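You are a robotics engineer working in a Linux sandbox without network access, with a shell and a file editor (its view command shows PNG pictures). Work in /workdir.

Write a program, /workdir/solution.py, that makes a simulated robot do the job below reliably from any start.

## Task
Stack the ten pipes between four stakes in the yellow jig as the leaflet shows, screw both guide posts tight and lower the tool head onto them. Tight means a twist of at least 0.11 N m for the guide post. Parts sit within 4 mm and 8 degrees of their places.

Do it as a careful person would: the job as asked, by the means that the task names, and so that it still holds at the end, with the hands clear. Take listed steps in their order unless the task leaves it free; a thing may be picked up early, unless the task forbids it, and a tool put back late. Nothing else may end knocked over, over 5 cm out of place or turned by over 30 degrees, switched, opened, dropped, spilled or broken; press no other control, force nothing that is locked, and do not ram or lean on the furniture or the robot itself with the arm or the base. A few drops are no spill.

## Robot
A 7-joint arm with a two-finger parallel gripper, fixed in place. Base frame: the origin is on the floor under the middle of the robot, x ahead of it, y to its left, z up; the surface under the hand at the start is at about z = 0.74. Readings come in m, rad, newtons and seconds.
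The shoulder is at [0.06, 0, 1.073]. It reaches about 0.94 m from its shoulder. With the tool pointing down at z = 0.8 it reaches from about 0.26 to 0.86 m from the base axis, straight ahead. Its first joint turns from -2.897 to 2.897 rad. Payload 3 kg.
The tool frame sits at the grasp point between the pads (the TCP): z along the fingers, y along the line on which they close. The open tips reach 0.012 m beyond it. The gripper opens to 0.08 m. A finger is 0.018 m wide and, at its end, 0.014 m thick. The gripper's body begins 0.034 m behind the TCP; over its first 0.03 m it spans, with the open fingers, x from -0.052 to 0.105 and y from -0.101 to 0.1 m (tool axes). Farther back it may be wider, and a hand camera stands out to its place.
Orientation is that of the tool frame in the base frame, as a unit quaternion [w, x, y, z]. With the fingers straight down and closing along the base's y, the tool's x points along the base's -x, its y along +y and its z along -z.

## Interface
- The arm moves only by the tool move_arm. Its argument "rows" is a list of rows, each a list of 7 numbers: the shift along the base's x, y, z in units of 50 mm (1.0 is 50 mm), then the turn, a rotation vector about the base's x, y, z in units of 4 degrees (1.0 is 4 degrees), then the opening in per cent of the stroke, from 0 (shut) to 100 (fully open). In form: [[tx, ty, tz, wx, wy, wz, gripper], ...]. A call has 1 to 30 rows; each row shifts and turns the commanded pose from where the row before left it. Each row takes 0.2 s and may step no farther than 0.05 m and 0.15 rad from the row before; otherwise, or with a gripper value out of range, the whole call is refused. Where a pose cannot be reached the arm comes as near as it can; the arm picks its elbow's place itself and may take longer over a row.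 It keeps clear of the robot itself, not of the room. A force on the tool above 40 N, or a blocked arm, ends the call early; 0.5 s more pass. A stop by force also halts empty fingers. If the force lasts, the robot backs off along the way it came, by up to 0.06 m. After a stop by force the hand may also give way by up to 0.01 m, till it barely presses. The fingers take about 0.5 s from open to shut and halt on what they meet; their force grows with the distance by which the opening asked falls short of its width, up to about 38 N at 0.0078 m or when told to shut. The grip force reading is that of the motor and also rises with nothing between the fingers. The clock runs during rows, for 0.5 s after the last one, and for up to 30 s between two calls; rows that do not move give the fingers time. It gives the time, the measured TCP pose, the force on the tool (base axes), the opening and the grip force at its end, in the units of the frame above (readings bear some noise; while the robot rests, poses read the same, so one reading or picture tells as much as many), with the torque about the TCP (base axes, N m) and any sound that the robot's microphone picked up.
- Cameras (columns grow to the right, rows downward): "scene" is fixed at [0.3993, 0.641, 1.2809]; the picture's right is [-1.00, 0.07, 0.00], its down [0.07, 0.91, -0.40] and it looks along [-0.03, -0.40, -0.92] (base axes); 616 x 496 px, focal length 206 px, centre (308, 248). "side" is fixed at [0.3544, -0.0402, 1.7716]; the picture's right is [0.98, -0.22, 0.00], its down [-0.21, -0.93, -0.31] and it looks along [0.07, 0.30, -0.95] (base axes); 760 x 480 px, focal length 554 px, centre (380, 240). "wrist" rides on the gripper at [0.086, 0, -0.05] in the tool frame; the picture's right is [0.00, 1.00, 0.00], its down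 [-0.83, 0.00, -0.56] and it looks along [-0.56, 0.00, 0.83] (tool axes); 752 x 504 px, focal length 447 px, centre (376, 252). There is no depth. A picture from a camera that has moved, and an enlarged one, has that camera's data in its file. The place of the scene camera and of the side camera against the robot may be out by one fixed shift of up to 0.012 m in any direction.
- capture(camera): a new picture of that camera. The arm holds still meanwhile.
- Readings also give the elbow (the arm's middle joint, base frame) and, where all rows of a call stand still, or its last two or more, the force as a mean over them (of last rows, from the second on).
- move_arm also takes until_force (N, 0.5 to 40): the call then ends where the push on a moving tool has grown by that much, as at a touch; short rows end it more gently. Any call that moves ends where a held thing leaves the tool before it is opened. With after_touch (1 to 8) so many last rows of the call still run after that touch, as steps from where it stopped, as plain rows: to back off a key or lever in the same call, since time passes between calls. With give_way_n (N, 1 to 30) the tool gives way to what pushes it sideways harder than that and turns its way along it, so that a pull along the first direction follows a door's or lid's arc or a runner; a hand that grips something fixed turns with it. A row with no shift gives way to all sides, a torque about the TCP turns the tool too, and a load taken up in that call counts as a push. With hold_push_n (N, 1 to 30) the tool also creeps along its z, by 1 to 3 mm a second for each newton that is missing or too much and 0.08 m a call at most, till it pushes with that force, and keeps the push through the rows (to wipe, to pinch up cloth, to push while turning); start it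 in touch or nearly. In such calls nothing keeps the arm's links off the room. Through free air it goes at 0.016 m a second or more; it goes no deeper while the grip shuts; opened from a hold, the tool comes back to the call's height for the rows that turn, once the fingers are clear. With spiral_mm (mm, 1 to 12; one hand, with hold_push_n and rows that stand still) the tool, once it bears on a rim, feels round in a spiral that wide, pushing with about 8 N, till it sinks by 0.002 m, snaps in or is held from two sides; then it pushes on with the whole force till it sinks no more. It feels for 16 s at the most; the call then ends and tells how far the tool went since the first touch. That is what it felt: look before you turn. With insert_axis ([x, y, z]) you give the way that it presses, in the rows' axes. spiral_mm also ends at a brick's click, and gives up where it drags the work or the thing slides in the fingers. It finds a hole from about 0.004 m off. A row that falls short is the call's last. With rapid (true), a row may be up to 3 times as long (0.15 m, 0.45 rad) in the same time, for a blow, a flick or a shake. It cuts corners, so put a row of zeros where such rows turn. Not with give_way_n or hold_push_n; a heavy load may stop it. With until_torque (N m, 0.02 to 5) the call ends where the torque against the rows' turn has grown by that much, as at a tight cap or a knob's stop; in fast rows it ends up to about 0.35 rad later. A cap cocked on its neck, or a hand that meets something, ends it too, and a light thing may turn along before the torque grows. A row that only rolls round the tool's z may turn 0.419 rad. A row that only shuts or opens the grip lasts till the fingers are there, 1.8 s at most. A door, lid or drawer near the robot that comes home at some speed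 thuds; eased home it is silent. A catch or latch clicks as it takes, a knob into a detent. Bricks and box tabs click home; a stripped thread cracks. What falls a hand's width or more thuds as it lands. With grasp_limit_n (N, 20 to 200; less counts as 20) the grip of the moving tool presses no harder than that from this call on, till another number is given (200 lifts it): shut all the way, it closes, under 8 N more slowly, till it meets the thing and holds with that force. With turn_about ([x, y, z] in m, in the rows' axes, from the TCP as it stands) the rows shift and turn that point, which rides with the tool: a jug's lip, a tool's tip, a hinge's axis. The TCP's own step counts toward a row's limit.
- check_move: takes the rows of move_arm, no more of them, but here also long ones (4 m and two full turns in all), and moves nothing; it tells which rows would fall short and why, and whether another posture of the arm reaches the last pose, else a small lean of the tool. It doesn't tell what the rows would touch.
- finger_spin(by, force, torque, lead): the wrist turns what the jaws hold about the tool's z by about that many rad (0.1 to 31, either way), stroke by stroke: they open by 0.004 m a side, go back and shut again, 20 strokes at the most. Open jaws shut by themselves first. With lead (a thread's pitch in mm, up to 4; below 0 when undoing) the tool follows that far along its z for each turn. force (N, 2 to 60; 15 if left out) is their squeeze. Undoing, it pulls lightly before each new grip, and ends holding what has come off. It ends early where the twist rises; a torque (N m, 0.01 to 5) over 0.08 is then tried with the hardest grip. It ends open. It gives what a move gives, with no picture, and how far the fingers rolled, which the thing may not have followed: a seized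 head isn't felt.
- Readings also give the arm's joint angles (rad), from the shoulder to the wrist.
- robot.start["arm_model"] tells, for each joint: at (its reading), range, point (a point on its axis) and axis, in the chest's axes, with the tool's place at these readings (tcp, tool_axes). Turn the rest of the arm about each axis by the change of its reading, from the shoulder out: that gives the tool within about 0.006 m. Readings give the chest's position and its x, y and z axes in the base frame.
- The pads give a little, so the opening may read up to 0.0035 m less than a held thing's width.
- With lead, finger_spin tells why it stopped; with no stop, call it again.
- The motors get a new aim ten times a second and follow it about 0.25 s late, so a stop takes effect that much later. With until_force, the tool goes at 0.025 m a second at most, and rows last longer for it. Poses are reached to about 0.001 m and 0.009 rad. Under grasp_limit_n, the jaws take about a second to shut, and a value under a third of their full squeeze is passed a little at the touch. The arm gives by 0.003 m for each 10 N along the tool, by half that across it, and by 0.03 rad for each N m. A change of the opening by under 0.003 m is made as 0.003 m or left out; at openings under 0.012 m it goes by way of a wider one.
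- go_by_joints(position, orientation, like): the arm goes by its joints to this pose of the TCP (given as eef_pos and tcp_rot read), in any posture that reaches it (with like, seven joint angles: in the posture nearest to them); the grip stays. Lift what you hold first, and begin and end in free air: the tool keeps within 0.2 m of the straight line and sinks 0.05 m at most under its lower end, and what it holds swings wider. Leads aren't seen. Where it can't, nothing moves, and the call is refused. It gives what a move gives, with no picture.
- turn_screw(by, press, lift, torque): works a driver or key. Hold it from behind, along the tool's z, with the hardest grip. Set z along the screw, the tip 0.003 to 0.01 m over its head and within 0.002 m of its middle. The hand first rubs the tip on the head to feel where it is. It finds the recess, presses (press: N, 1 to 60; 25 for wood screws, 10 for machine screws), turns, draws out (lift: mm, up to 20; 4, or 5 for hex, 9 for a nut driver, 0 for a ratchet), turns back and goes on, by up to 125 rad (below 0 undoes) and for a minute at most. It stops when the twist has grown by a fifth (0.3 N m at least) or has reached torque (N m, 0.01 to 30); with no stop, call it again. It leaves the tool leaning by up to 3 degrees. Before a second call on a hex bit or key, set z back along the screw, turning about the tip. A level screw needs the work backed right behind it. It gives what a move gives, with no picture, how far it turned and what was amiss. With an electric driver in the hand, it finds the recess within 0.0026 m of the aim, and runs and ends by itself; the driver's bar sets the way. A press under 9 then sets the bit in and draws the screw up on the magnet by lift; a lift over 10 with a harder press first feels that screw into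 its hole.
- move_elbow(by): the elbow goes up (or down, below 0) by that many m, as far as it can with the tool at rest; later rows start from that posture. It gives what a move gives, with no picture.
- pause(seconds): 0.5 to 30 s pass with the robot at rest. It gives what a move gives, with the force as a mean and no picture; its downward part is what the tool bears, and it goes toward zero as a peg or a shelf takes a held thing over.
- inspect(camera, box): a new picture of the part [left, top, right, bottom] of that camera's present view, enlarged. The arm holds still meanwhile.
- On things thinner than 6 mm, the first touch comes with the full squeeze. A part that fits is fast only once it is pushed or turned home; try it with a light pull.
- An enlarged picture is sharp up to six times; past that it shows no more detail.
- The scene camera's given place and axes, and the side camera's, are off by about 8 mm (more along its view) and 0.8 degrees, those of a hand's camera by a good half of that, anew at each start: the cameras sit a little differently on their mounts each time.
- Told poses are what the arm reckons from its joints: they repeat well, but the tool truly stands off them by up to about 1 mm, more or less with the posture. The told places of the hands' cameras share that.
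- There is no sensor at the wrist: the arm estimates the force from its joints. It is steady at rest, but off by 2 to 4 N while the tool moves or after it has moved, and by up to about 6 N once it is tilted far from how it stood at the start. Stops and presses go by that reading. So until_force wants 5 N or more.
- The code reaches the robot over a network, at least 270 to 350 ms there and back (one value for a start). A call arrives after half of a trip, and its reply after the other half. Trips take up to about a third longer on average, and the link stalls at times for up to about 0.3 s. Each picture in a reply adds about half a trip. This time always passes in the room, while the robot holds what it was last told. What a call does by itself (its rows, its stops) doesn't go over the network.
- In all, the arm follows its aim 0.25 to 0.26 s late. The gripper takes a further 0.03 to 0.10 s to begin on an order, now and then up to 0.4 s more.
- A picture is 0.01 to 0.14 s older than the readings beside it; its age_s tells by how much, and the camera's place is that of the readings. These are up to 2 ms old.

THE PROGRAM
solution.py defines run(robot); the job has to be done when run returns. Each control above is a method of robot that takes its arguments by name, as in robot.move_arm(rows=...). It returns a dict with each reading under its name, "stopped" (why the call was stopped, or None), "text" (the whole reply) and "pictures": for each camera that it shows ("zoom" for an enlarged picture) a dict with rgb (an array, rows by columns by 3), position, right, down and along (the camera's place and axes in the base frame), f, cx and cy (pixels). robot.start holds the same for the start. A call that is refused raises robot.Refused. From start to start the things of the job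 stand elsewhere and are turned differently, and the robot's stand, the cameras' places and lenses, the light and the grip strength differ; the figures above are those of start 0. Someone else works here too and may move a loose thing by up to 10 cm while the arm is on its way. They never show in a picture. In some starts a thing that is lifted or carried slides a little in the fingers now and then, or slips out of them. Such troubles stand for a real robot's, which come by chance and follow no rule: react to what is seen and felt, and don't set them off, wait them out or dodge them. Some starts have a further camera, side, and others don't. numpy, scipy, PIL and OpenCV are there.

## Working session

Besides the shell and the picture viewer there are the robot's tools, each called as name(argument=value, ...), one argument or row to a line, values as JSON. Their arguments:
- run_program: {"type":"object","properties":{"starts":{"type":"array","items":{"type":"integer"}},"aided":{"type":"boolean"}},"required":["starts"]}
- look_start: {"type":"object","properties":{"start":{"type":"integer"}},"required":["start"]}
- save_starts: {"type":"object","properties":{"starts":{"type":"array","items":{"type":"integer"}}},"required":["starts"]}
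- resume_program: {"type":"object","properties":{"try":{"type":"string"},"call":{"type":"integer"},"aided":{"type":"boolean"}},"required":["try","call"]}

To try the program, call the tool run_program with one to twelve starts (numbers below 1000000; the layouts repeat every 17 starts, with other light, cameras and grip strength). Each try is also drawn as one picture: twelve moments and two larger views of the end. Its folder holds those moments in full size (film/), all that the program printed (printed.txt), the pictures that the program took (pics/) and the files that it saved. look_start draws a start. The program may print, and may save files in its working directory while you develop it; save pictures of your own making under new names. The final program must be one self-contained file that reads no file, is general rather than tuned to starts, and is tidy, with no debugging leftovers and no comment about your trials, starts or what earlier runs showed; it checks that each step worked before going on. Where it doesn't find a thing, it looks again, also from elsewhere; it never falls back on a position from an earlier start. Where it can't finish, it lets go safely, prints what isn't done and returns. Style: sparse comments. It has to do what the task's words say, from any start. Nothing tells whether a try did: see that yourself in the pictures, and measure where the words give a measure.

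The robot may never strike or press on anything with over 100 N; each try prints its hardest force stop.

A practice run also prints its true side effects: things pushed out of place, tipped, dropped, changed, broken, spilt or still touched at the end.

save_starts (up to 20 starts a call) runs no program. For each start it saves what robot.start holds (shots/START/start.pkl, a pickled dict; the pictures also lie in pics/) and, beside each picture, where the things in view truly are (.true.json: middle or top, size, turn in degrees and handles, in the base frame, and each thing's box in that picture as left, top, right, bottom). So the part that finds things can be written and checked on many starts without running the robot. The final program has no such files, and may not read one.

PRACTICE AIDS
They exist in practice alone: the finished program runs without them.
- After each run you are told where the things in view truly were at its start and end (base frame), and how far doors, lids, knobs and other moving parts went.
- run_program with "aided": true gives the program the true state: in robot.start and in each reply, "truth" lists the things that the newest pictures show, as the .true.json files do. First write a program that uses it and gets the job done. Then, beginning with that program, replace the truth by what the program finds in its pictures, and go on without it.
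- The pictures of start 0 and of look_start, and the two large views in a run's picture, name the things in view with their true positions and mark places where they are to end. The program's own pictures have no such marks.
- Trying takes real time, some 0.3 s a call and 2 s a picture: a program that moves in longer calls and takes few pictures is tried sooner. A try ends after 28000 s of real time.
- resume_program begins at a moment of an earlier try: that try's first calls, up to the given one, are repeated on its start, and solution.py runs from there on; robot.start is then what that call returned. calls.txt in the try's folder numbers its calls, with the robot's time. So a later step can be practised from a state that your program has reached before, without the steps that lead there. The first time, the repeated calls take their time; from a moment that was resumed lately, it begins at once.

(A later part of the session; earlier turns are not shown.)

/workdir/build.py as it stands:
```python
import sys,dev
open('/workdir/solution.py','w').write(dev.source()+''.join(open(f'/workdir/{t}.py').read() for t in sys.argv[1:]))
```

run_program(
  starts=[601,602,603,604,605,606,607,608,609,610,611,612],
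)

```text
start 601: the program ran to its end; ended at 874 s after 340 calls; force stops 1, the hardest at 40 N; side effects: none; picture: runs/048_start601/film.png
truly, at the start (base frame, m): short pipe middle [0.204, 0.485, 0.771], turned 45.0 degrees; short pipe middle [0.574, 0.114, 0.771], turned 45.0 degrees; short pipe middle [0.247, 0.532, 0.771], turned 45.0 degrees; short pipe middle [0.616, 0.163, 0.771], turned 45.0 degrees; short pipe middle [0.289, 0.581, 0.771], turned 45.0 degrees; short pipe middle [0.662, 0.208, 0.771], turned 45.0 degrees; short pipe middle [0.337, 0.624, 0.771], turned 45.0 degrees; short pipe middle [0.705, 0.255, 0.771], turned 45.0 degrees; short pipe middle [0.379, 0.671, 0.771], turned 45.0 degrees; short pipe middle [0.757, 0.294, 0.771], turned 45.0 degrees; blue stake middle [0.136, 0.617, 0.783], turned -45.0 degrees; blue stake middle [0.175, 0.656, 0.783], turned -45.0 degrees; blue stake middle [0.214, 0.695, 0.783], turned -45.0 degrees; blue stake middle [0.253, 0.734, 0.783], turned -45.0 degrees; red tool head middle [0.395, 0.3, 0.783], turned -48.0 degrees; guide post middle [0.728, 0.078, 0.854], turned -45.0 degrees
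truly, at the end (base frame, m): short pipe middle [0.491, 0.379, 0.791], turned -45.0 degrees; short pipe middle [0.519, 0.351, 0.79], turned -45.0 degrees; short pipe middle [0.436, 0.433, 0.791], turned -45.0 degrees; short pipe middle [0.464, 0.406, 0.79], turned -45.0 degrees; short pipe middle [0.477, 0.392, 0.818], turned -45.0 degrees; short pipe middle [0.505, 0.365, 0.818], turned -45.0 degrees; short pipe middle [0.491, 0.378, 0.845], turned -45.0 degrees; short pipe middle [0.449, 0.419, 0.818], turned -45.0 degrees; short pipe middle [0.478, 0.392, 0.873], turned -45.0 degrees; short pipe middle [0.464, 0.406, 0.845], turned -45.0 degrees; blue stake middle [0.568, 0.366, 0.789], turned -60.0 degrees; blue stake middle [0.451, 0.483, 0.789], turned -45.0 degrees; blue stake middle [0.504, 0.302, 0.789], turned -75.0 degrees; blue stake middle [0.387, 0.42, 0.789], turned -75.0 degrees; red tool head middle [0.477, 0.392, 0.94], turned -45.0 degrees; guide post middle [0.39, 0.48, 0.862], turned 15.0 degrees
Done: the stack is built, the posts are tight, the head is on.

start 602: the program ran to its end; ended at 859 s after 340 calls; force stops 0; side effects: none; picture: runs/048_start602/film.png
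truly, at the start (base frame, m): short pipe middle [0.239, 0.52, 0.771], turned 45.0 degrees; short pipe middle [0.61, 0.15, 0.771], turned 45.0 degrees; short pipe middle [0.282, 0.568, 0.771], turned 45.0 degrees; short pipe middle [0.651, 0.199, 0.771], turned 45.0 degrees; short pipe middle [0.324, 0.616, 0.771], turned 45.0 degrees; short pipe middle [0.697, 0.243, 0.771], turned 45.0 degrees; short pipe middle [0.372, 0.659, 0.771], turned 45.0 degrees; short pipe middle [0.74, 0.291, 0.771], turned 45.0 degrees; short pipe middle [0.415, 0.707, 0.771], turned 45.0 degrees; short pipe middle [0.792, 0.329, 0.771], turned 45.0 degrees; blue stake middle [0.172, 0.652, 0.783], turned -45.0 degrees; blue stake middle [0.211, 0.691, 0.783], turned -45.0 degrees; blue stake middle [0.249, 0.73, 0.783], turned -45.0 degrees; blue stake middle [0.288, 0.769, 0.783], turned -45.0 degrees; red tool head middle [0.428, 0.324, 0.783], turned -41.0 degrees; guide post middle [0.764, 0.113, 0.854], turned -45.0 degrees
truly, at the end (base frame, m): short pipe middle [0.527, 0.414, 0.79], turned -45.0 degrees; short pipe middle [0.554, 0.387, 0.79], turned -45.0 degrees; short pipe middle [0.472, 0.469, 0.791], turned -45.0 degrees; short pipe middle [0.5, 0.442, 0.79], turned -45.0 degrees; short pipe middle [0.513, 0.428, 0.818], turned -45.0 degrees; short pipe middle [0.54, 0.4, 0.818], turned -45.0 degrees; short pipe middle [0.527, 0.414, 0.845], turned -45.0 degrees; short pipe middle [0.485, 0.455, 0.818], turned -45.0 degrees; short pipe middle [0.513, 0.427, 0.872], turned -45.0 degrees; short pipe middle [0.499, 0.441, 0.845], turned -45.0 degrees; blue stake middle [0.603, 0.401, 0.789], turned -60.0 degrees; blue stake middle [0.486, 0.518, 0.789], turned -45.0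 degrees; blue stake middle [0.54, 0.337, 0.789], turned -75.0 degrees; blue stake middle [0.422, 0.455, 0.789], turned -15.0 degrees; red tool head middle [0.513, 0.428, 0.94], turned -45.0 degrees; guide post middle [0.425, 0.515, 0.862], turned 1.0 degrees
Done: the stack is built, the posts are tight, the head is on.

start 603: the program ran to its end; ended at 950 s after 365 calls; force stops 0; side effects: none; picture: runs/048_start603/film.png
truly, at the start (base frame, m): short pipe middle [0.168, 0.52, 0.771], turned 45.0 degrees; short pipe middle [0.539, 0.15, 0.771], turned 45.0 degrees; short pipe middle [0.212, 0.568, 0.771], turned 45.0 degrees; short pipe middle [0.58, 0.199, 0.771], turned 45.0 degrees; short pipe middle [0.254, 0.616, 0.771], turned 45.0 degrees; short pipe middle [0.626, 0.243, 0.771], turned 45.0 degrees; short pipe middle [0.301, 0.659, 0.771], turned 45.0 degrees; short pipe middle [0.669, 0.291, 0.771], turned 45.0 degrees; short pipe middle [0.344, 0.707, 0.771], turned 45.0 degrees; short pipe middle [0.721, 0.329, 0.771], turned 45.0 degrees; blue stake middle [0.101, 0.652, 0.783], turned -45.0 degrees; blue stake middle [0.14, 0.691, 0.783], turned -45.0 degrees; blue stake middle [0.179, 0.73, 0.783], turned -45.0 degrees; blue stake middle [0.218, 0.769, 0.783], turned -45.0 degrees; red tool head middle [0.326, 0.331, 0.783], turned -50.0 degrees; guide post middle [0.693, 0.113, 0.854], turned -45.0 degrees
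truly, at the end (base frame, m): short pipe middle [0.482, 0.386, 0.79], turned -45.0 degrees; short pipe middle [0.457, 0.415, 0.79], turned -45.0 degrees; short pipe middle [0.428, 0.441, 0.79], turned -45.0 degrees; short pipe middle [0.4, 0.468, 0.79], turned -45.0 degrees; short pipe middle [0.469, 0.4, 0.818], turned -45.0 degrees; short pipe middle [0.442, 0.427, 0.818], turned -45.0 degrees; short pipe middle [0.414, 0.455, 0.818], turned -45.0 degrees; short pipe middle [0.455, 0.413, 0.845], turned -45.0 degrees; short pipe middle [0.429, 0.442, 0.845], turned -45.0 degrees; short pipe middle [0.442, 0.427, 0.872], turned -45.0 degrees; blue stake middle [0.532, 0.401, 0.789], turned -45.0 degrees; blue stake middle [0.415, 0.518, 0.789], turned -30.0 degrees; blue stake middle [0.469, 0.337, 0.789], turned -45.0 degrees; blue stake middle [0.352, 0.455, 0.789], turned -29.0 degrees; red tool head middle [0.443, 0.428, 0.94], turned -45.0 degrees; guide post middle [0.354, 0.515, 0.862], turned -2.0 degrees
Looking again: the guide post slid in the fingers.
Done: the stack is built, the posts are tight, the head is on.

start 604: the program ran to its end; ended at 892 s after 343 calls; force stops 1, the hardest at 40 N; side effects: none; picture: runs/048_start604/film.png
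truly, at the start (base frame, m): short pipe middle [0.274, 0.485, 0.771], turned 45.0 degrees; short pipe middle [0.645, 0.114, 0.771], turned 45.0 degrees; short pipe middle [0.318, 0.532, 0.771], turned 45.0 degrees; short pipe middle [0.687, 0.163, 0.771], turned 45.0 degrees; short pipe middle [0.36, 0.581, 0.771], turned 45.0 degrees; short pipe middle [0.732, 0.208, 0.771], turned 45.0 degrees; short pipe middle [0.407, 0.624, 0.771], turned 45.0 degrees; short pipe middle [0.775, 0.255, 0.771], turned 45.0 degrees; short pipe middle [0.45, 0.671, 0.771], turned 45.0 degrees; short pipe middle [0.827, 0.294, 0.771], turned 45.0 degrees; blue stake middle [0.207, 0.617, 0.783], turned -45.0 degrees; blue stake middle [0.246, 0.656, 0.783], turned -45.0 degrees; blue stake middle [0.285, 0.695, 0.783], turned -45.0 degrees; blue stake middle [0.324, 0.734, 0.783], turned -45.0 degrees; red tool head middle [0.468, 0.297, 0.783], turned 148.0 degrees; guide post middle [0.799, 0.078, 0.854], turned -45.0 degrees
truly, at the end (base frame, m): short pipe middle [0.589, 0.351, 0.79], turned -45.0 degrees; short pipe middle [0.563, 0.38, 0.791], turned -45.0 degrees; short pipe middle [0.534, 0.405, 0.79], turned -45.0 degrees; short pipe middle [0.507, 0.434, 0.79], turned -45.0 degrees; short pipe middle [0.575, 0.364, 0.818], turned -45.0 degrees; short pipe middle [0.548, 0.393, 0.818], turned -45.0 degrees; short pipe middle [0.521, 0.42, 0.818], turned -45.0 degrees; short pipe middle [0.562, 0.378, 0.845], turned -45.0 degrees; short pipe middle [0.534, 0.406, 0.845], turned -45.0 degrees; short pipe middle [0.548, 0.392, 0.872], turned -45.0 degrees; blue stake middle [0.638, 0.366, 0.789], turned -74.0 degrees; blue stake middle [0.521, 0.483, 0.789], turned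 -45.0 degrees; blue stake middle [0.575, 0.302, 0.789], turned -75.0 degrees; blue stake middle [0.457, 0.419, 0.789], turned -90.0 degrees; red tool head middle [0.548, 0.392, 0.939], turned 135.0 degrees; guide post middle [0.46, 0.48, 0.862], turned 0.0 degrees
Done: the stack is built, the posts are tight, the head is on.

start 605: the program ran to its end; ended at 882 s after 339 calls; force stops 0; side effects: none; picture: runs/048_start605/film.png
truly, at the start (base frame, m): short pipe middle [0.133, 0.556, 0.771], turned 45.0 degrees; short pipe middle [0.504, 0.185, 0.771], turned 45.0 degrees; short pipe middle [0.176, 0.603, 0.771], turned 45.0 degrees; short pipe middle [0.545, 0.234, 0.771], turned 45.0 degrees; short pipe middle [0.218, 0.652, 0.771], turned 45.0 degrees; short pipe middle [0.591, 0.279, 0.771], turned 45.0 degrees; short pipe middle [0.266, 0.694, 0.771], turned 45.0 degrees; short pipe middle [0.634, 0.326, 0.771], turned 45.0 degrees; short pipe middle [0.309, 0.742, 0.771], turned 45.0 degrees; short pipe middle [0.686, 0.365, 0.771], turned 45.0 degrees; blue stake middle [0.066, 0.688, 0.783], turned -45.0 degrees; blue stake middle [0.104, 0.727, 0.783], turned -45.0 degrees; blue stake middle [0.143, 0.765, 0.783], turned -45.0 degrees; blue stake middle [0.182, 0.804, 0.783], turned -45.0 degrees; red tool head middle [0.31, 0.332, 0.783], turned -43.0 degrees; guide post middle [0.658, 0.148, 0.854], turned -45.0 degrees
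truly, at the end (base frame, m): short pipe middle [0.421, 0.45, 0.79], turned -45.0 degrees; short pipe middle [0.448, 0.422, 0.79], turned -45.0 degrees; short pipe middle [0.365, 0.504, 0.79], turned -45.0 degrees; short pipe middle [0.394, 0.477, 0.791], turned -45.0 degrees; short pipe middle [0.406, 0.463, 0.818], turned -45.0 degrees; short pipe middle [0.434, 0.436, 0.818], turned -45.0 degrees; short pipe middle [0.42, 0.449, 0.845], turned -45.0 degrees; short pipe middle [0.379, 0.491, 0.818], turned -45.0 degrees; short pipe middle [0.407, 0.463, 0.872], turned -45.0 degrees; short pipe middle [0.393, 0.477, 0.845], turned -45.0 degrees; blue stake middle [0.497, 0.436, 0.789], turned -45.0 degrees; blue stake middle [0.38, 0.553, 0.789], turned -30.0 degrees; blue stake middle [0.434, 0.372, 0.789], turned -45.0 degrees; blue stake middle [0.316, 0.49, 0.789], turned -30.0 degrees; red tool head middle [0.407, 0.463, 0.94], turned -45.0 degrees; guide post middle [0.319, 0.551, 0.862], turned 0.0 degrees
Done: the stack is built, the posts are tight, the head is on.

start 606: the program ran to its end; ended at 885 s after 341 calls; force stops 0; side effects: none; picture: runs/048_start606/film.png
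truly, at the start (base frame, m): short pipe middle [0.204, 0.556, 0.771], turned 45.0 degrees; short pipe middle [0.574, 0.185, 0.771], turned 45.0 degrees; short pipe middle [0.247, 0.603, 0.771], turned 45.0 degrees; short pipe middle [0.616, 0.234, 0.771], turned 45.0 degrees; short pipe middle [0.289, 0.652, 0.771], turned 45.0 degrees; short pipe middle [0.662, 0.279, 0.771], turned 45.0 degrees; short pipe middle [0.337, 0.694, 0.771], turned 45.0 degrees; short pipe middle [0.705, 0.326, 0.771], turned 45.0 degrees; short pipe middle [0.38, 0.742, 0.771], turned 45.0 degrees; short pipe middle [0.757, 0.365, 0.771], turned 45.0 degrees; blue stake middle [0.136, 0.688, 0.783], turned -45.0 degrees; blue stake middle [0.175, 0.727, 0.783], turned -45.0 degrees; blue stake middle [0.214, 0.765, 0.783], turned -45.0 degrees; blue stake middle [0.253, 0.804, 0.783], turned -45.0 degrees; red tool head middle [0.381, 0.361, 0.783], turned -44.0 degrees; guide post middle [0.728, 0.148, 0.854], turned -45.0 degrees
truly, at the end (base frame, m): short pipe middle [0.518, 0.421, 0.79], turned -45.0 degrees; short pipe middle [0.491, 0.449, 0.79], turned -45.0 degrees; short pipe middle [0.464, 0.477, 0.791], turned -45.0 degrees; short pipe middle [0.435, 0.503, 0.79], turned -45.0 degrees; short pipe middle [0.505, 0.435, 0.818], turned -45.0 degrees; short pipe middle [0.478, 0.463, 0.818], turned -45.0 degrees; short pipe middle [0.45, 0.491, 0.818], turned -45.0 degrees; short pipe middle [0.491, 0.449, 0.845], turned -45.0 degrees; short pipe middle [0.464, 0.477, 0.845], turned -45.0 degrees; short pipe middle [0.477, 0.463, 0.872], turned -45.0 degrees; blue stake middle [0.568, 0.436, 0.789], turned -45.0 degrees; blue stake middle [0.451, 0.554, 0.789],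 turned -30.0 degrees; blue stake middle [0.504, 0.372, 0.789], turned -89.0 degrees; blue stake middle [0.387, 0.49, 0.789], turned -15.0 degrees; red tool head middle [0.478, 0.463, 0.94], turned -45.0 degrees; guide post middle [0.39, 0.551, 0.862], turned 0.0 degrees
Done: the stack is built, the posts are tight, the head is on.

start 607: the program ran to its end; ended at 932 s after 366 calls; force stops 1, the hardest at 40 N; side effects: none; picture: runs/048_start607/film.png
truly, at the start (base frame, m): short pipe middle [0.31, 0.52, 0.771], turned 45.0 degrees; short pipe middle [0.68, 0.15, 0.771], turned 45.0 degrees; short pipe middle [0.353, 0.568, 0.771], turned 45.0 degrees; short pipe middle [0.722, 0.199, 0.771], turned 45.0 degrees; short pipe middle [0.395, 0.616, 0.771], turned 45.0 degrees; short pipe middle [0.768, 0.243, 0.771], turned 45.0 degrees; short pipe middle [0.443, 0.659, 0.771], turned 45.0 degrees; short pipe middle [0.811, 0.291, 0.771], turned 45.0 degrees; short pipe middle [0.486, 0.707, 0.771], turned 45.0 degrees; short pipe middle [0.863, 0.329, 0.771], turned 45.0 degrees; blue stake middle [0.242, 0.652, 0.783], turned -45.0 degrees; blue stake middle [0.281, 0.691, 0.783], turned -45.0 degrees; blue stake middle [0.32, 0.73, 0.783], turned -45.0 degrees; blue stake middle [0.359, 0.769, 0.783], turned -45.0 degrees; red tool head middle [0.515, 0.333, 0.783], turned 176.0 degrees; guide post middle [0.834, 0.113, 0.854], turned -45.0 degrees
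truly, at the end (base frame, m): short pipe middle [0.598, 0.414, 0.79], turned -45.0 degrees; short pipe middle [0.624, 0.386, 0.79], turned -45.0 degrees; short pipe middle [0.542, 0.468, 0.79], turned -45.0 degrees; short pipe middle [0.57, 0.441, 0.79], turned -45.0 degrees; short pipe middle [0.583, 0.428, 0.818], turned -45.0 degrees; short pipe middle [0.61, 0.399, 0.818], turned -45.0 degrees; short pipe middle [0.597, 0.414, 0.845], turned -45.0 degrees; short pipe middle [0.555, 0.454, 0.818], turned -45.0 degrees; short pipe middle [0.584, 0.428, 0.873], turned -45.0 degrees; short pipe middle [0.569, 0.44, 0.845], turned 135.0 degrees; blue stake middle [0.674, 0.401, 0.789], turned -74.0 degrees; blue stake middle [0.557, 0.518, 0.789], turned -59.0 degrees; blue stake middle [0.61, 0.337, 0.789], turned -74.0 degrees; blue stake middle [0.493, 0.455, 0.789], turned 0.0 degrees; red tool head middle [0.583, 0.427, 0.94], turned 135.0 degrees; guide post middle [0.496, 0.515, 0.862], turned 0.0 degrees
Done: the stack is built, the posts are tight, the head is on.

start 608: the program ran to its end; ended at 876 s after 341 calls; force stops 0; side effects: none; picture: runs/048_start608/film.png
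truly, at the start (base frame, m): short pipe middle [0.204, 0.556, 0.771], turned 45.0 degrees; short pipe middle [0.574, 0.185, 0.771], turned 45.0 degrees; short pipe middle [0.247, 0.603, 0.771], turned 45.0 degrees; short pipe middle [0.616, 0.234, 0.771], turned 45.0 degrees; short pipe middle [0.289, 0.652, 0.771], turned 45.0 degrees; short pipe middle [0.662, 0.279, 0.771], turned 45.0 degrees; short pipe middle [0.337, 0.694, 0.771], turned 45.0 degrees; short pipe middle [0.705, 0.326, 0.771], turned 45.0 degrees; short pipe middle [0.379, 0.742, 0.771], turned 45.0 degrees; short pipe middle [0.757, 0.365, 0.771], turned 45.0 degrees; blue stake middle [0.136, 0.688, 0.783], turned -45.0 degrees; blue stake middle [0.175, 0.727, 0.783], turned -45.0 degrees; blue stake middle [0.214, 0.765, 0.783], turned -45.0 degrees; blue stake middle [0.253, 0.804, 0.783], turned -45.0 degrees; red tool head middle [0.384, 0.321, 0.783], turned -47.0 degrees; guide post middle [0.728, 0.148, 0.854], turned -45.0 degrees
truly, at the end (base frame, m): short pipe middle [0.519, 0.422, 0.79], turned -45.0 degrees; short pipe middle [0.492, 0.45, 0.79], turned -45.0 degrees; short pipe middle [0.464, 0.477, 0.791], turned -45.0 degrees; short pipe middle [0.436, 0.504, 0.79], turned -45.0 degrees; short pipe middle [0.505, 0.436, 0.818], turned -45.0 degrees; short pipe middle [0.477, 0.463, 0.818], turned -45.0 degrees; short pipe middle [0.449, 0.49, 0.818], turned -45.0 degrees; short pipe middle [0.491, 0.449, 0.845], turned -45.0 degrees; short pipe middle [0.464, 0.477, 0.845], turned -45.0 degrees; short pipe middle [0.477, 0.463, 0.872], turned -45.0 degrees; blue stake middle [0.568, 0.436, 0.789], turned -45.0 degrees; blue stake middle [0.451, 0.554, 0.789],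 turned -30.0 degrees; blue stake middle [0.504, 0.372, 0.789], turned -60.0 degrees; blue stake middle [0.387, 0.49, 0.789], turned -30.0 degrees; red tool head middle [0.477, 0.463, 0.94], turned -45.0 degrees; guide post middle [0.39, 0.551, 0.862], turned 0.0 degrees
Done: the stack is built, the posts are tight, the head is on.

start 609: the program ran to its end; ended at 883 s after 340 calls; force stops 0; side effects: none; picture: runs/048_start609/film.png
truly, at the start (base frame, m): short pipe middle [0.274, 0.485, 0.771], turned 45.0 degrees; short pipe middle [0.645, 0.114, 0.771], turned 45.0 degrees; short pipe middle [0.318, 0.532, 0.771], turned 45.0 degrees; short pipe middle [0.687, 0.163, 0.771], turned 45.0 degrees; short pipe middle [0.36, 0.581, 0.771], turned 45.0 degrees; short pipe middle [0.732, 0.208, 0.771], turned 45.0 degrees; short pipe middle [0.407, 0.624, 0.771], turned 45.0 degrees; short pipe middle [0.775, 0.255, 0.771], turned 45.0 degrees; short pipe middle [0.45, 0.671, 0.771], turned 45.0 degrees; short pipe middle [0.827, 0.294, 0.771], turned 45.0 degrees; blue stake middle [0.207, 0.617, 0.783], turned -45.0 degrees; blue stake middle [0.246, 0.656, 0.783], turned -45.0 degrees; blue stake middle [0.285, 0.695, 0.783], turned -45.0 degrees; blue stake middle [0.324, 0.734, 0.783], turned -45.0 degrees; red tool head middle [0.46, 0.273, 0.783], turned -51.0 degrees; guide post middle [0.799, 0.078, 0.854], turned -45.0 degrees
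truly, at the end (base frame, m): short pipe middle [0.589, 0.351, 0.79], turned -45.0 degrees; short pipe middle [0.562, 0.378, 0.79], turned -45.0 degrees; short pipe middle [0.535, 0.406, 0.791], turned -45.0 degrees; short pipe middle [0.507, 0.434, 0.791], turned -45.0 degrees; short pipe middle [0.576, 0.365, 0.818], turned -45.0 degrees; short pipe middle [0.549, 0.393, 0.818], turned -45.0 degrees; short pipe middle [0.521, 0.42, 0.818], turned -45.0 degrees; short pipe middle [0.562, 0.378, 0.845], turned -45.0 degrees; short pipe middle [0.535, 0.407, 0.845], turned -45.0 degrees; short pipe middle [0.548, 0.392, 0.872], turned -45.0 degrees; blue stake middle [0.639, 0.366, 0.789], turned -60.0 degrees; blue stake middle [0.521, 0.483, 0.789], turned -45.0 degrees; blue stake middle [0.575, 0.302, 0.789], turned -60.0 degrees; blue stake middle [0.458, 0.419, 0.789], turned -29.0 degrees; red tool head middle [0.548, 0.392, 0.94], turned -45.0 degrees; guide post middle [0.46, 0.48, 0.862], turned 5.0 degrees
Done: the stack is built, the posts are tight, the head is on.

start 610: the program ran to its end; ended at 864 s after 342 calls; force stops 0; side effects: none; picture: runs/048_start610/film.png
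truly, at the start (base frame, m): short pipe middle [0.168, 0.52, 0.771], turned 45.0 degrees; short pipe middle [0.539, 0.15, 0.771], turned 45.0 degrees; short pipe middle [0.212, 0.568, 0.771], turned 45.0 degrees; short pipe middle [0.58, 0.199, 0.771], turned 45.0 degrees; short pipe middle [0.254, 0.616, 0.771], turned 45.0 degrees; short pipe middle [0.626, 0.243, 0.771], turned 45.0 degrees; short pipe middle [0.301, 0.659, 0.771], turned 45.0 degrees; short pipe middle [0.669, 0.291, 0.771], turned 45.0 degrees; short pipe middle [0.344, 0.707, 0.771], turned 45.0 degrees; short pipe middle [0.721, 0.329, 0.771], turned 45.0 degrees; blue stake middle [0.101, 0.652, 0.783], turned -45.0 degrees; blue stake middle [0.14, 0.691, 0.783], turned -45.0 degrees; blue stake middle [0.179, 0.73, 0.783], turned -45.0 degrees; blue stake middle [0.218, 0.769, 0.783], turned -45.0 degrees; red tool head middle [0.354, 0.284, 0.783], turned -48.0 degrees; guide post middle [0.693, 0.113, 0.854], turned -45.0 degrees
truly, at the end (base frame, m): short pipe middle [0.456, 0.414, 0.79], turned -45.0 degrees; short pipe middle [0.483, 0.387, 0.79], turned -45.0 degrees; short pipe middle [0.401, 0.469, 0.79], turned -45.0 degrees; short pipe middle [0.428, 0.441, 0.79], turned -45.0 degrees; short pipe middle [0.442, 0.428, 0.818], turned -45.0 degrees; short pipe middle [0.47, 0.4, 0.818], turned -45.0 degrees; short pipe middle [0.456, 0.414, 0.845], turned -45.0 degrees; short pipe middle [0.415, 0.455, 0.818], turned -45.0 degrees; short pipe middle [0.442, 0.428, 0.872], turned -45.0 degrees; short pipe middle [0.428, 0.441, 0.845], turned -45.0 degrees; blue stake middle [0.532, 0.401, 0.789], turned -45.0 degrees; blue stake middle [0.415, 0.518, 0.789], turned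 -30.0 degrees; blue stake middle [0.469, 0.337, 0.789], turned -45.0 degrees; blue stake middle [0.352, 0.455, 0.789], turned -39.0 degrees; red tool head middle [0.442, 0.428, 0.94], turned -45.0 degrees; guide post middle [0.354, 0.515, 0.862], turned 1.0 degrees
Done: the stack is built, the posts are tight, the head is on.

start 611: the program ran to its end; ended at 889 s after 339 calls; force stops 0; side effects: none; picture: runs/048_start611/film.png
truly, at the start (base frame, m): short pipe middle [0.204, 0.485, 0.771], turned 45.0 degrees; short pipe middle [0.574, 0.114, 0.771], turned 45.0 degrees; short pipe middle [0.247, 0.532, 0.771], turned 45.0 degrees; short pipe middle [0.616, 0.163, 0.771], turned 45.0 degrees; short pipe middle [0.289, 0.581, 0.771], turned 45.0 degrees; short pipe middle [0.662, 0.208, 0.771], turned 45.0 degrees; short pipe middle [0.337, 0.624, 0.771], turned 45.0 degrees; short pipe middle [0.705, 0.256, 0.771], turned 45.0 degrees; short pipe middle [0.379, 0.671, 0.771], turned 45.0 degrees; short pipe middle [0.757, 0.294, 0.771], turned 45.0 degrees; blue stake middle [0.136, 0.617, 0.783], turned -45.0 degrees; blue stake middle [0.175, 0.656, 0.783], turned -45.0 degrees; blue stake middle [0.214, 0.695, 0.783], turned -45.0 degrees; blue stake middle [0.253, 0.734, 0.783], turned -45.0 degrees; red tool head middle [0.404, 0.312, 0.783], turned 144.0 degrees; guide post middle [0.728, 0.078, 0.854], turned -45.0 degrees
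truly, at the end (base frame, m): short pipe middle [0.491, 0.378, 0.79], turned -45.0 degrees; short pipe middle [0.518, 0.351, 0.79], turned -45.0 degrees; short pipe middle [0.437, 0.434, 0.79], turned -45.0 degrees; short pipe middle [0.464, 0.406, 0.791], turned -45.0 degrees; short pipe middle [0.505, 0.365, 0.818], turned -45.0 degrees; short pipe middle [0.477, 0.392, 0.818], turned -45.0 degrees; short pipe middle [0.45, 0.42, 0.818], turned -45.0 degrees; short pipe middle [0.491, 0.378, 0.845], turned -45.0 degrees; short pipe middle [0.464, 0.406, 0.845], turned -45.0 degrees; short pipe middle [0.477, 0.392, 0.872], turned -45.0 degrees; blue stake middle [0.568, 0.366, 0.789], turned -75.0 degrees; blue stake middle [0.45, 0.483, 0.789], turned -45.0 degrees; blue stake middle [0.504, 0.302, 0.789], turned -90.0 degrees; blue stake middle [0.387, 0.42, 0.789], turned -75.0 degrees; red tool head middle [0.478, 0.392, 0.94], turned 135.0 degrees; guide post middle [0.39, 0.48, 0.862], turned 15.0 degrees
Done: the stack is built, the posts are tight, the head is on.

start 612: the program ran to its end; ended at 881 s after 347 calls; force stops 0; side effects: none; picture: runs/048_start612/film.png
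truly, at the start (base frame, m): short pipe middle [0.204, 0.414, 0.771], turned 45.0 degrees; short pipe middle [0.574, 0.044, 0.771], turned 45.0 degrees; short pipe middle [0.247, 0.462, 0.771], turned 45.0 degrees; short pipe middle [0.616, 0.093, 0.771], turned 45.0 degrees; short pipe middle [0.289, 0.51, 0.771], turned 45.0 degrees; short pipe middle [0.662, 0.137, 0.771], turned 45.0 degrees; short pipe middle [0.337, 0.553, 0.771], turned 45.0 degrees; short pipe middle [0.705, 0.185, 0.771], turned 45.0 degrees; short pipe middle [0.379, 0.601, 0.771], turned 45.0 degrees; short pipe middle [0.757, 0.223, 0.771], turned 45.0 degrees; blue stake middle [0.136, 0.546, 0.783], turned -45.0 degrees; blue stake middle [0.175, 0.585, 0.783], turned -45.0 degrees; blue stake middle [0.214, 0.624, 0.783], turned -45.0 degrees; blue stake middle [0.253, 0.663, 0.783], turned -45.0 degrees; red tool head middle [0.371, 0.22, 0.783], turned -44.0 degrees; guide post middle [0.728, 0.007, 0.854], turned -45.0 degrees
truly, at the end (base frame, m): short pipe middle [0.491, 0.308, 0.79], turned -45.0 degrees; short pipe middle [0.519, 0.281, 0.791], turned -45.0 degrees; short pipe middle [0.436, 0.362, 0.79], turned -45.0 degrees; short pipe middle [0.464, 0.336, 0.79], turned -45.0 degrees; short pipe middle [0.477, 0.322, 0.818], turned -45.0 degrees; short pipe middle [0.505, 0.294, 0.818], turned -45.0 degrees; short pipe middle [0.491, 0.308, 0.845], turned -45.0 degrees; short pipe middle [0.45, 0.349, 0.818], turned -45.0 degrees; short pipe middle [0.477, 0.322, 0.873], turned -45.0 degrees; short pipe middle [0.464, 0.335, 0.845], turned -45.0 degrees; blue stake middle [0.568, 0.295, 0.789], turned -60.0 degrees; blue stake middle [0.45, 0.412, 0.789], turned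 -43.0 degrees; blue stake middle [0.504, 0.231, 0.789], turned -60.0 degrees; blue stake middle [0.387, 0.349, 0.789], turned -75.0 degrees; red tool head middle [0.478, 0.322, 0.939], turned -45.0 degrees; guide post middle [0.39, 0.409, 0.862], turned 0.0 degrees
Done: the stack is built, the posts are tight, the head is on.
```

```bash
cd /workdir && cp solution.py /tmp/solution_048.py && cp -r src /tmp/src_048 && grep -vE "^[0-9]+ [0-9.]+ s (move_arm|capture|check_move)$" runs/048_start601/calls.txt | head; for f in runs/*/log.txt; do grep -H "passed its limit" $f | grep -v PRINT | cut -c1-200; done | tail -30
```

```text
281 650.9 s finger_spin
282 662.9 s finger_spin
283 674.3 s finger_spin
308 786.5 s finger_spin
309 798.9 s finger_spin
310 810.3 s finger_spin
runs/017_start325/log.txt: 778.6    move_arm {'hold_push_n': 9, 'spiral_mm': 4, 'insert_axis': [0, 0, -1]} z 0.8959 F [2.6, -2.7, -3.6] Tz -0.03 w 0.0236 stopped in row 5: the force on the tool passed
runs/018_start9010/log.txt:1136.6    move_arm {'until_force': 7.5} z 0.7549 F [0.3, -1.0, 4.6] Tz 0.01 w 0.011 stopped in row 1: the force on the tool passed its limit at 40 N (the readings are from a
runs/018_start9010/log.txt:1137.5    move_arm {} z 0.7549 F [-0.1, 0.0, 1.5] Tz -0.13 w 0.0239 stopped in row 1: the force on the tool passed its limit at 40 N (the readings are from after the stop) [
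runs/018_start9010/log.txt:2211.1    move_arm {'until_force': 7.5} z 0.7551 F [0.0, -0.4, 1.0] Tz 0.06 w 0.011 stopped in row 1: the force on the tool passed its limit at 40 N (the readings are from a
runs/018_start9010/log.txt:2294.2    move_arm {'until_force': 7.5} z 0.7552 F [-0.4, -2.0, -0.6] Tz 0.0 w 0.011 stopped in row 1: the force on the tool passed its limit at 40 N (the readings are from 
runs/025_start10006/log.txt: 921.0    move_arm {'until_force': 7.5} z 0.7564 F [2.3, -3.2, 1.5] Tz 0.24 w 0.0241 stopped in row 4: the force on the tool passed its limit at 40 N (the readings are from
runs/025_start10008/log.txt: 327.8    move_arm {} z 0.7772 F [-0.2, -0.9, 0.7] Tz 0.11 w 0.0112 stopped in row 15: the force on the tool passed its limit at 40 N (the readings are from after the stop)
runs/029_start403/log.txt: 617.0    move_arm {'until_force': 7.5} z 0.9340 F [-0.6, 0.7, -2.9] Tz 0.14 w 0.0158 stopped in row 10: the force on the tool passed its limit at 40 N (the readings are from
runs/029_start412/log.txt: 558.6    move_arm {'until_force': 7.5} z 0.9341 F [-0.4, 1.0, -0.9] Tz -0.15 w 0.0158 stopped in row 10: the force on the tool passed its limit at 40 N (the readings are fro
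runs/031_start5006/log.txt: 336.1    move_arm {} z 0.8027 F [-1.6, 2.3, 4.9] Tz 0.08 w 0.0388 stopped in row 1: the force on the tool passed its limit at 40 N (the readings are from after the stop) ['
runs/043_start402/log.txt: 712.8    move_arm {'until_force': 7.5} z 0.9329 F [1.1, 1.3, -3.1] Tz 0.08 w 0.0157 stopped in row 11: the force on the tool passed its limit at 40 N (the readings are from 
runs/044_start3011/log.txt: 772.0    move_arm {} z 0.8746 F [1.8, -1.7, -2.5] Tz 0.08 w 0.0333 stopped in row 1: the force on the tool passed its limit at 40 N (the readings are from after the stop) [
runs/044_start3011/log.txt: 838.8    move_arm {} z 0.8762 F [-0.8, -3.9, 4.9] Tz 0.11 w 0.0333 stopped in row 1: the force on the tool passed its limit at 40 N (the readings are from after the stop) [
runs/044_start3011/log.txt: 906.6    move_arm {} z 0.8784 F [0.7, -1.5, 1.7] Tz 0.08 w 0.0333 stopped in row 1: the force on the tool passed its limit at 42 N (the readings are from after the stop) ['
runs/044_start3011/log.txt: 974.4    move_arm {} z 0.8788 F [0.7, 0.2, 2.2] Tz 0.03 w 0.0333 stopped in row 1: the force on the tool passed its limit at 58 N (the readings are from after the stop) ['s
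runs/044_start3011/log.txt:1052.6    move_arm {} z 0.8752 F [0.8, -2.0, 2.5] Tz 0.12 w 0.033 stopped in row 1: the force on the tool passed its limit at 40 N (the readings are from after the stop) ['s
runs/044_start3011/log.txt:1120.0    move_arm {} z 0.8756 F [0.9, -2.2, 1.0] Tz 0.03 w 0.0333 stopped in row 1: the force on the tool passed its limit at 40 N (the readings are from after the stop) ['
runs/044_start3011/log.txt:1198.0    move_arm {} z 0.8739 F [-0.8, -2.2, -0.1] Tz 0.2 w 0.0333 stopped in row 1: the force on the tool passed its limit at 42 N (the readings are from after the stop) [
runs/044_start3011/log.txt:1266.1    move_arm {} z 0.8758 F [1.1, -1.0, 1.0] Tz 0.04 w 0.033 stopped in row 1: the force on the tool passed its limit at 40 N (the readings are from after the stop) ['s
runs/044_start3011/log.txt:1344.9    move_arm {} z 0.8751 F [-2.0, -4.0, 6.6] Tz 0.14 w 0.0333 stopped in row 1: the force on the tool passed its limit at 48 N (the readings are from after the stop) [
runs/044_start3011/log.txt:1412.4    move_arm {} z 0.8757 F [1.3, -2.2, 1.8] Tz 0.14 w 0.033 stopped in row 1: the force on the tool passed its limit at 40 N (the readings are from after the stop) ['s
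runs/044_start3011/log.txt:1563.2    move_arm {} z 0.8759 F [1.6, -1.2, -0.7] Tz 0.21 w 0.033 stopped in row 1: the force on the tool passed its limit at 40 N (the readings are from after the stop) ['
runs/044_start3011/log.txt:1630.1    move_arm {} z 0.8762 F [-1.6, -2.1, 0.6] Tz 0.14 w 0.033 stopped in row 1: the force on the tool passed its limit at 40 N (the readings are from after the stop) ['
runs/044_start3011/log.txt:1708.6    move_arm {} z 0.8760 F [1.0, -1.0, -2.4] Tz 0.03 w 0.033 stopped in row 1: the force on the tool passed its limit at 40 N (the readings are from after the stop) ['
runs/045_start17002/log.txt: 495.8    move_arm {} z 0.8722 F [0.2, 1.3, 0.0] Tz 0.2 w 0.0 stopped in row 14: the force on the tool passed its limit at 40 N (the readings are from after the stop) ['sto
```

View /workdir/runs/048_start607/film.png

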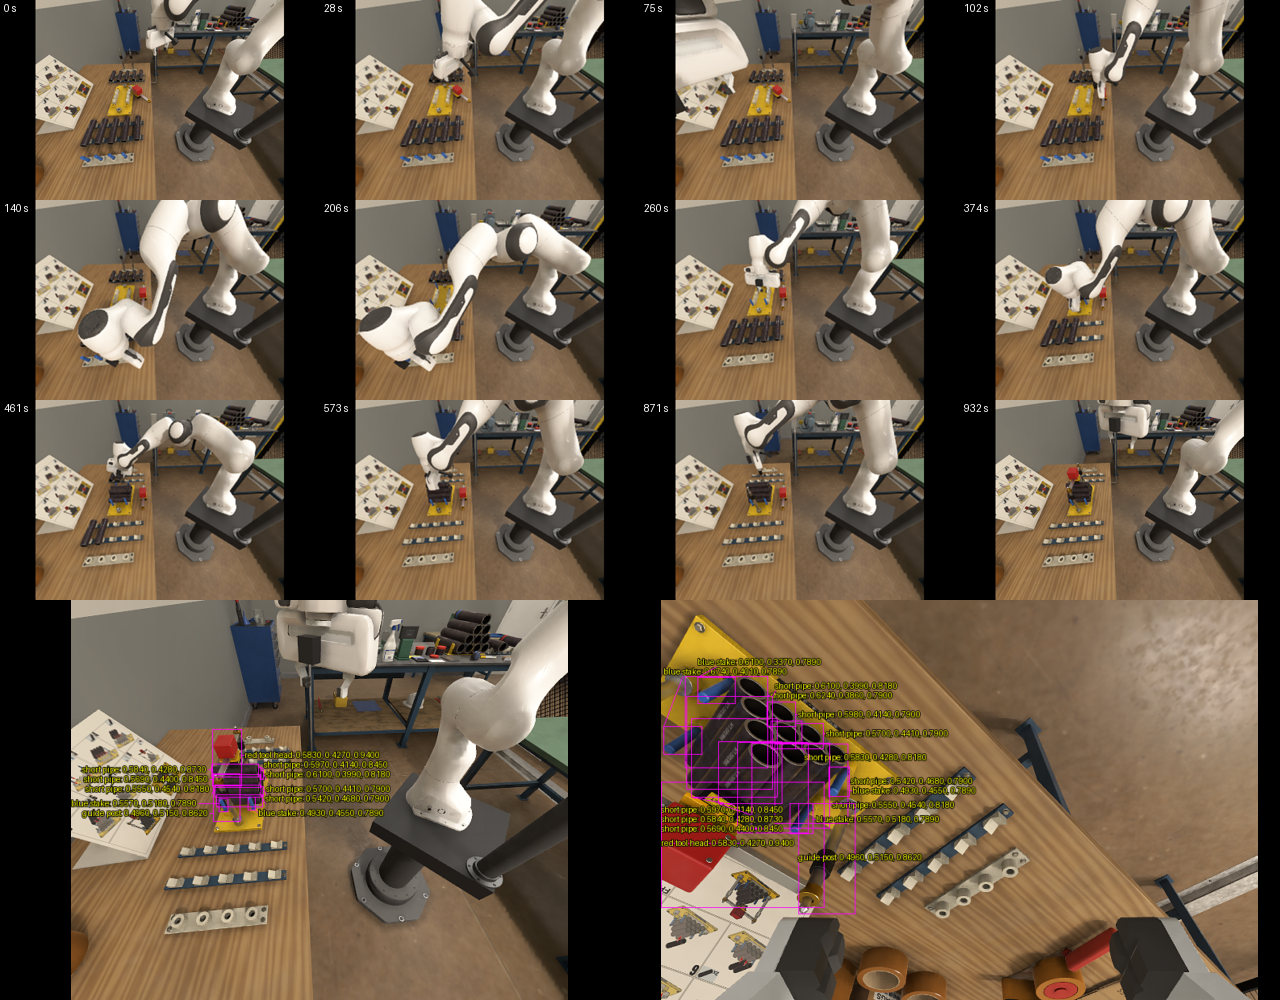

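```bash
cd /workdir && python build.py tail
```

```text
(no output)
```

run_program(
  starts=[601,604,607],
  aided=true,
)

```text
start 601: the program ran to its end; ended at 897 s after 344 calls; force stops 0; side effects: none; picture: runs/049_start601/film.png
truly, at the start (base frame, m): short pipe middle [0.204, 0.485, 0.771], turned 45.0 degrees; short pipe middle [0.574, 0.114, 0.771], turned 45.0 degrees; short pipe middle [0.247, 0.532, 0.771], turned 45.0 degrees; short pipe middle [0.616, 0.163, 0.771], turned 45.0 degrees; short pipe middle [0.289, 0.581, 0.771], turned 45.0 degrees; short pipe middle [0.662, 0.208, 0.771], turned 45.0 degrees; short pipe middle [0.337, 0.624, 0.771], turned 45.0 degrees; short pipe middle [0.705, 0.255, 0.771], turned 45.0 degrees; short pipe middle [0.379, 0.671, 0.771], turned 45.0 degrees; short pipe middle [0.757, 0.294, 0.771], turned 45.0 degrees; blue stake middle [0.136, 0.617, 0.783], turned -45.0 degrees; blue stake middle [0.175, 0.656, 0.783], turned -45.0 degrees; blue stake middle [0.214, 0.695, 0.783], turned -45.0 degrees; blue stake middle [0.253, 0.734, 0.783], turned -45.0 degrees; red tool head middle [0.395, 0.3, 0.783], turned -48.0 degrees; guide post middle [0.728, 0.078, 0.854], turned -45.0 degrees
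truly, at the end (base frame, m): short pipe middle [0.491, 0.378, 0.79], turned -45.0 degrees; short pipe middle [0.519, 0.352, 0.79], turned -45.0 degrees; short pipe middle [0.435, 0.432, 0.79], turned -45.0 degrees; short pipe middle [0.464, 0.406, 0.791], turned -45.0 degrees; short pipe middle [0.478, 0.392, 0.818], turned -45.0 degrees; short pipe middle [0.505, 0.365, 0.818], turned -45.0 degrees; short pipe middle [0.491, 0.378, 0.845], turned -45.0 degrees; short pipe middle [0.45, 0.42, 0.818], turned -45.0 degrees; short pipe middle [0.477, 0.392, 0.872], turned -45.0 degrees; short pipe middle [0.463, 0.406, 0.845], turned -45.0 degrees; blue stake middle [0.568, 0.366, 0.789], turned -60.0 degrees; blue stake middle [0.451, 0.483, 0.789], turned -45.0 degrees; blue stake middle [0.504, 0.302, 0.789], turned -75.0 degrees; blue stake middle [0.387, 0.419, 0.789], turned -75.0 degrees; red tool head middle [0.478, 0.393, 0.94], turned -45.0 degrees; guide post middle [0.39, 0.48, 0.862], turned 15.0 degrees
['Done: the stack is built, the posts are tight, the', '10 pipe 1.9 4 stake 0.9 1 head 1.1 1 post 0.8'] [1.7 1.  0.6]

start 604: the program ran to its end; ended at 887 s after 344 calls; force stops 0; side effects: none; picture: runs/049_start604/film.png
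truly, at the start (base frame, m): short pipe middle [0.274, 0.485, 0.771], turned 45.0 degrees; short pipe middle [0.645, 0.114, 0.771], turned 45.0 degrees; short pipe middle [0.318, 0.532, 0.771], turned 45.0 degrees; short pipe middle [0.687, 0.163, 0.771], turned 45.0 degrees; short pipe middle [0.36, 0.581, 0.771], turned 45.0 degrees; short pipe middle [0.732, 0.208, 0.771], turned 45.0 degrees; short pipe middle [0.407, 0.624, 0.771], turned 45.0 degrees; short pipe middle [0.775, 0.255, 0.771], turned 45.0 degrees; short pipe middle [0.45, 0.671, 0.771], turned 45.0 degrees; short pipe middle [0.827, 0.294, 0.771], turned 45.0 degrees; blue stake middle [0.207, 0.617, 0.783], turned -45.0 degrees; blue stake middle [0.246, 0.656, 0.783], turned -45.0 degrees; blue stake middle [0.285, 0.695, 0.783], turned -45.0 degrees; blue stake middle [0.324, 0.734, 0.783], turned -45.0 degrees; red tool head middle [0.468, 0.297, 0.783], turned 148.0 degrees; guide post middle [0.799, 0.078, 0.854], turned -45.0 degrees
truly, at the end (base frame, m): short pipe middle [0.588, 0.35, 0.79], turned -45.0 degrees; short pipe middle [0.562, 0.378, 0.79], turned -45.0 degrees; short pipe middle [0.534, 0.406, 0.791], turned 135.0 degrees; short pipe middle [0.507, 0.433, 0.79], turned -45.0 degrees; short pipe middle [0.575, 0.365, 0.818], turned -45.0 degrees; short pipe middle [0.549, 0.393, 0.818], turned -45.0 degrees; short pipe middle [0.521, 0.42, 0.818], turned -45.0 degrees; short pipe middle [0.562, 0.379, 0.845], turned -45.0 degrees; short pipe middle [0.535, 0.406, 0.845], turned -45.0 degrees; short pipe middle [0.548, 0.392, 0.872], turned -45.0 degrees; blue stake middle [0.639, 0.366, 0.789], turned -60.0 degrees; blue stake middle [0.521, 0.483, 0.789], turned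 -45.0 degrees; blue stake middle [0.575, 0.302, 0.789], turned -60.0 degrees; blue stake middle [0.457, 0.419, 0.789], turned -90.0 degrees; red tool head middle [0.548, 0.392, 0.939], turned 135.0 degrees; guide post middle [0.46, 0.48, 0.862], turned 0.0 degrees
['Done: the stack is built, the posts are tight, the', '10 pipe 1.9 4 stake 0.7 1 head 1.2 1 post 0.5'] [1.4 0.9 0.7]

start 607: the program ran to its end; ended at 932 s after 366 calls; force stops 0; side effects: none; picture: runs/049_start607/film.png
truly, at the start (base frame, m): short pipe middle [0.31, 0.52, 0.771], turned 45.0 degrees; short pipe middle [0.68, 0.15, 0.771], turned 45.0 degrees; short pipe middle [0.353, 0.568, 0.771], turned 45.0 degrees; short pipe middle [0.722, 0.199, 0.771], turned 45.0 degrees; short pipe middle [0.395, 0.616, 0.771], turned 45.0 degrees; short pipe middle [0.768, 0.243, 0.771], turned 45.0 degrees; short pipe middle [0.443, 0.659, 0.771], turned 45.0 degrees; short pipe middle [0.811, 0.291, 0.771], turned 45.0 degrees; short pipe middle [0.486, 0.707, 0.771], turned 45.0 degrees; short pipe middle [0.863, 0.329, 0.771], turned 45.0 degrees; blue stake middle [0.242, 0.652, 0.783], turned -45.0 degrees; blue stake middle [0.281, 0.691, 0.783], turned -45.0 degrees; blue stake middle [0.32, 0.73, 0.783], turned -45.0 degrees; blue stake middle [0.359, 0.769, 0.783], turned -45.0 degrees; red tool head middle [0.515, 0.333, 0.783], turned 176.0 degrees; guide post middle [0.834, 0.113, 0.854], turned -45.0 degrees
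truly, at the end (base frame, m): short pipe middle [0.596, 0.413, 0.79], turned -45.0 degrees; short pipe middle [0.624, 0.386, 0.79], turned -45.0 degrees; short pipe middle [0.542, 0.468, 0.791], turned -45.0 degrees; short pipe middle [0.568, 0.44, 0.79], turned -45.0 degrees; short pipe middle [0.583, 0.427, 0.818], turned -45.0 degrees; short pipe middle [0.61, 0.4, 0.818], turned -45.0 degrees; short pipe middle [0.597, 0.414, 0.845], turned -45.0 degrees; short pipe middle [0.555, 0.454, 0.818], turned 135.0 degrees; short pipe middle [0.583, 0.427, 0.873], turned -45.0 degrees; short pipe middle [0.57, 0.441, 0.845], turned 135.0 degrees; blue stake middle [0.674, 0.401, 0.789], turned -75.0 degrees; blue stake middle [0.556, 0.518, 0.789], turned -45.0 degrees; blue stake middle [0.61, 0.337, 0.789], turned -75.0 degrees; blue stake middle [0.493, 0.455, 0.789], turned 0.0 degrees; red tool head middle [0.583, 0.428, 0.94], turned 135.0 degrees; guide post middle [0.496, 0.515, 0.862], turned 0.0 degrees
['Done: the stack is built, the posts are tight, the', '10 pipe 1.9 4 stake 0.7 1 head 0.3 1 post 0.8'] [1.  0.9 0.9]
```

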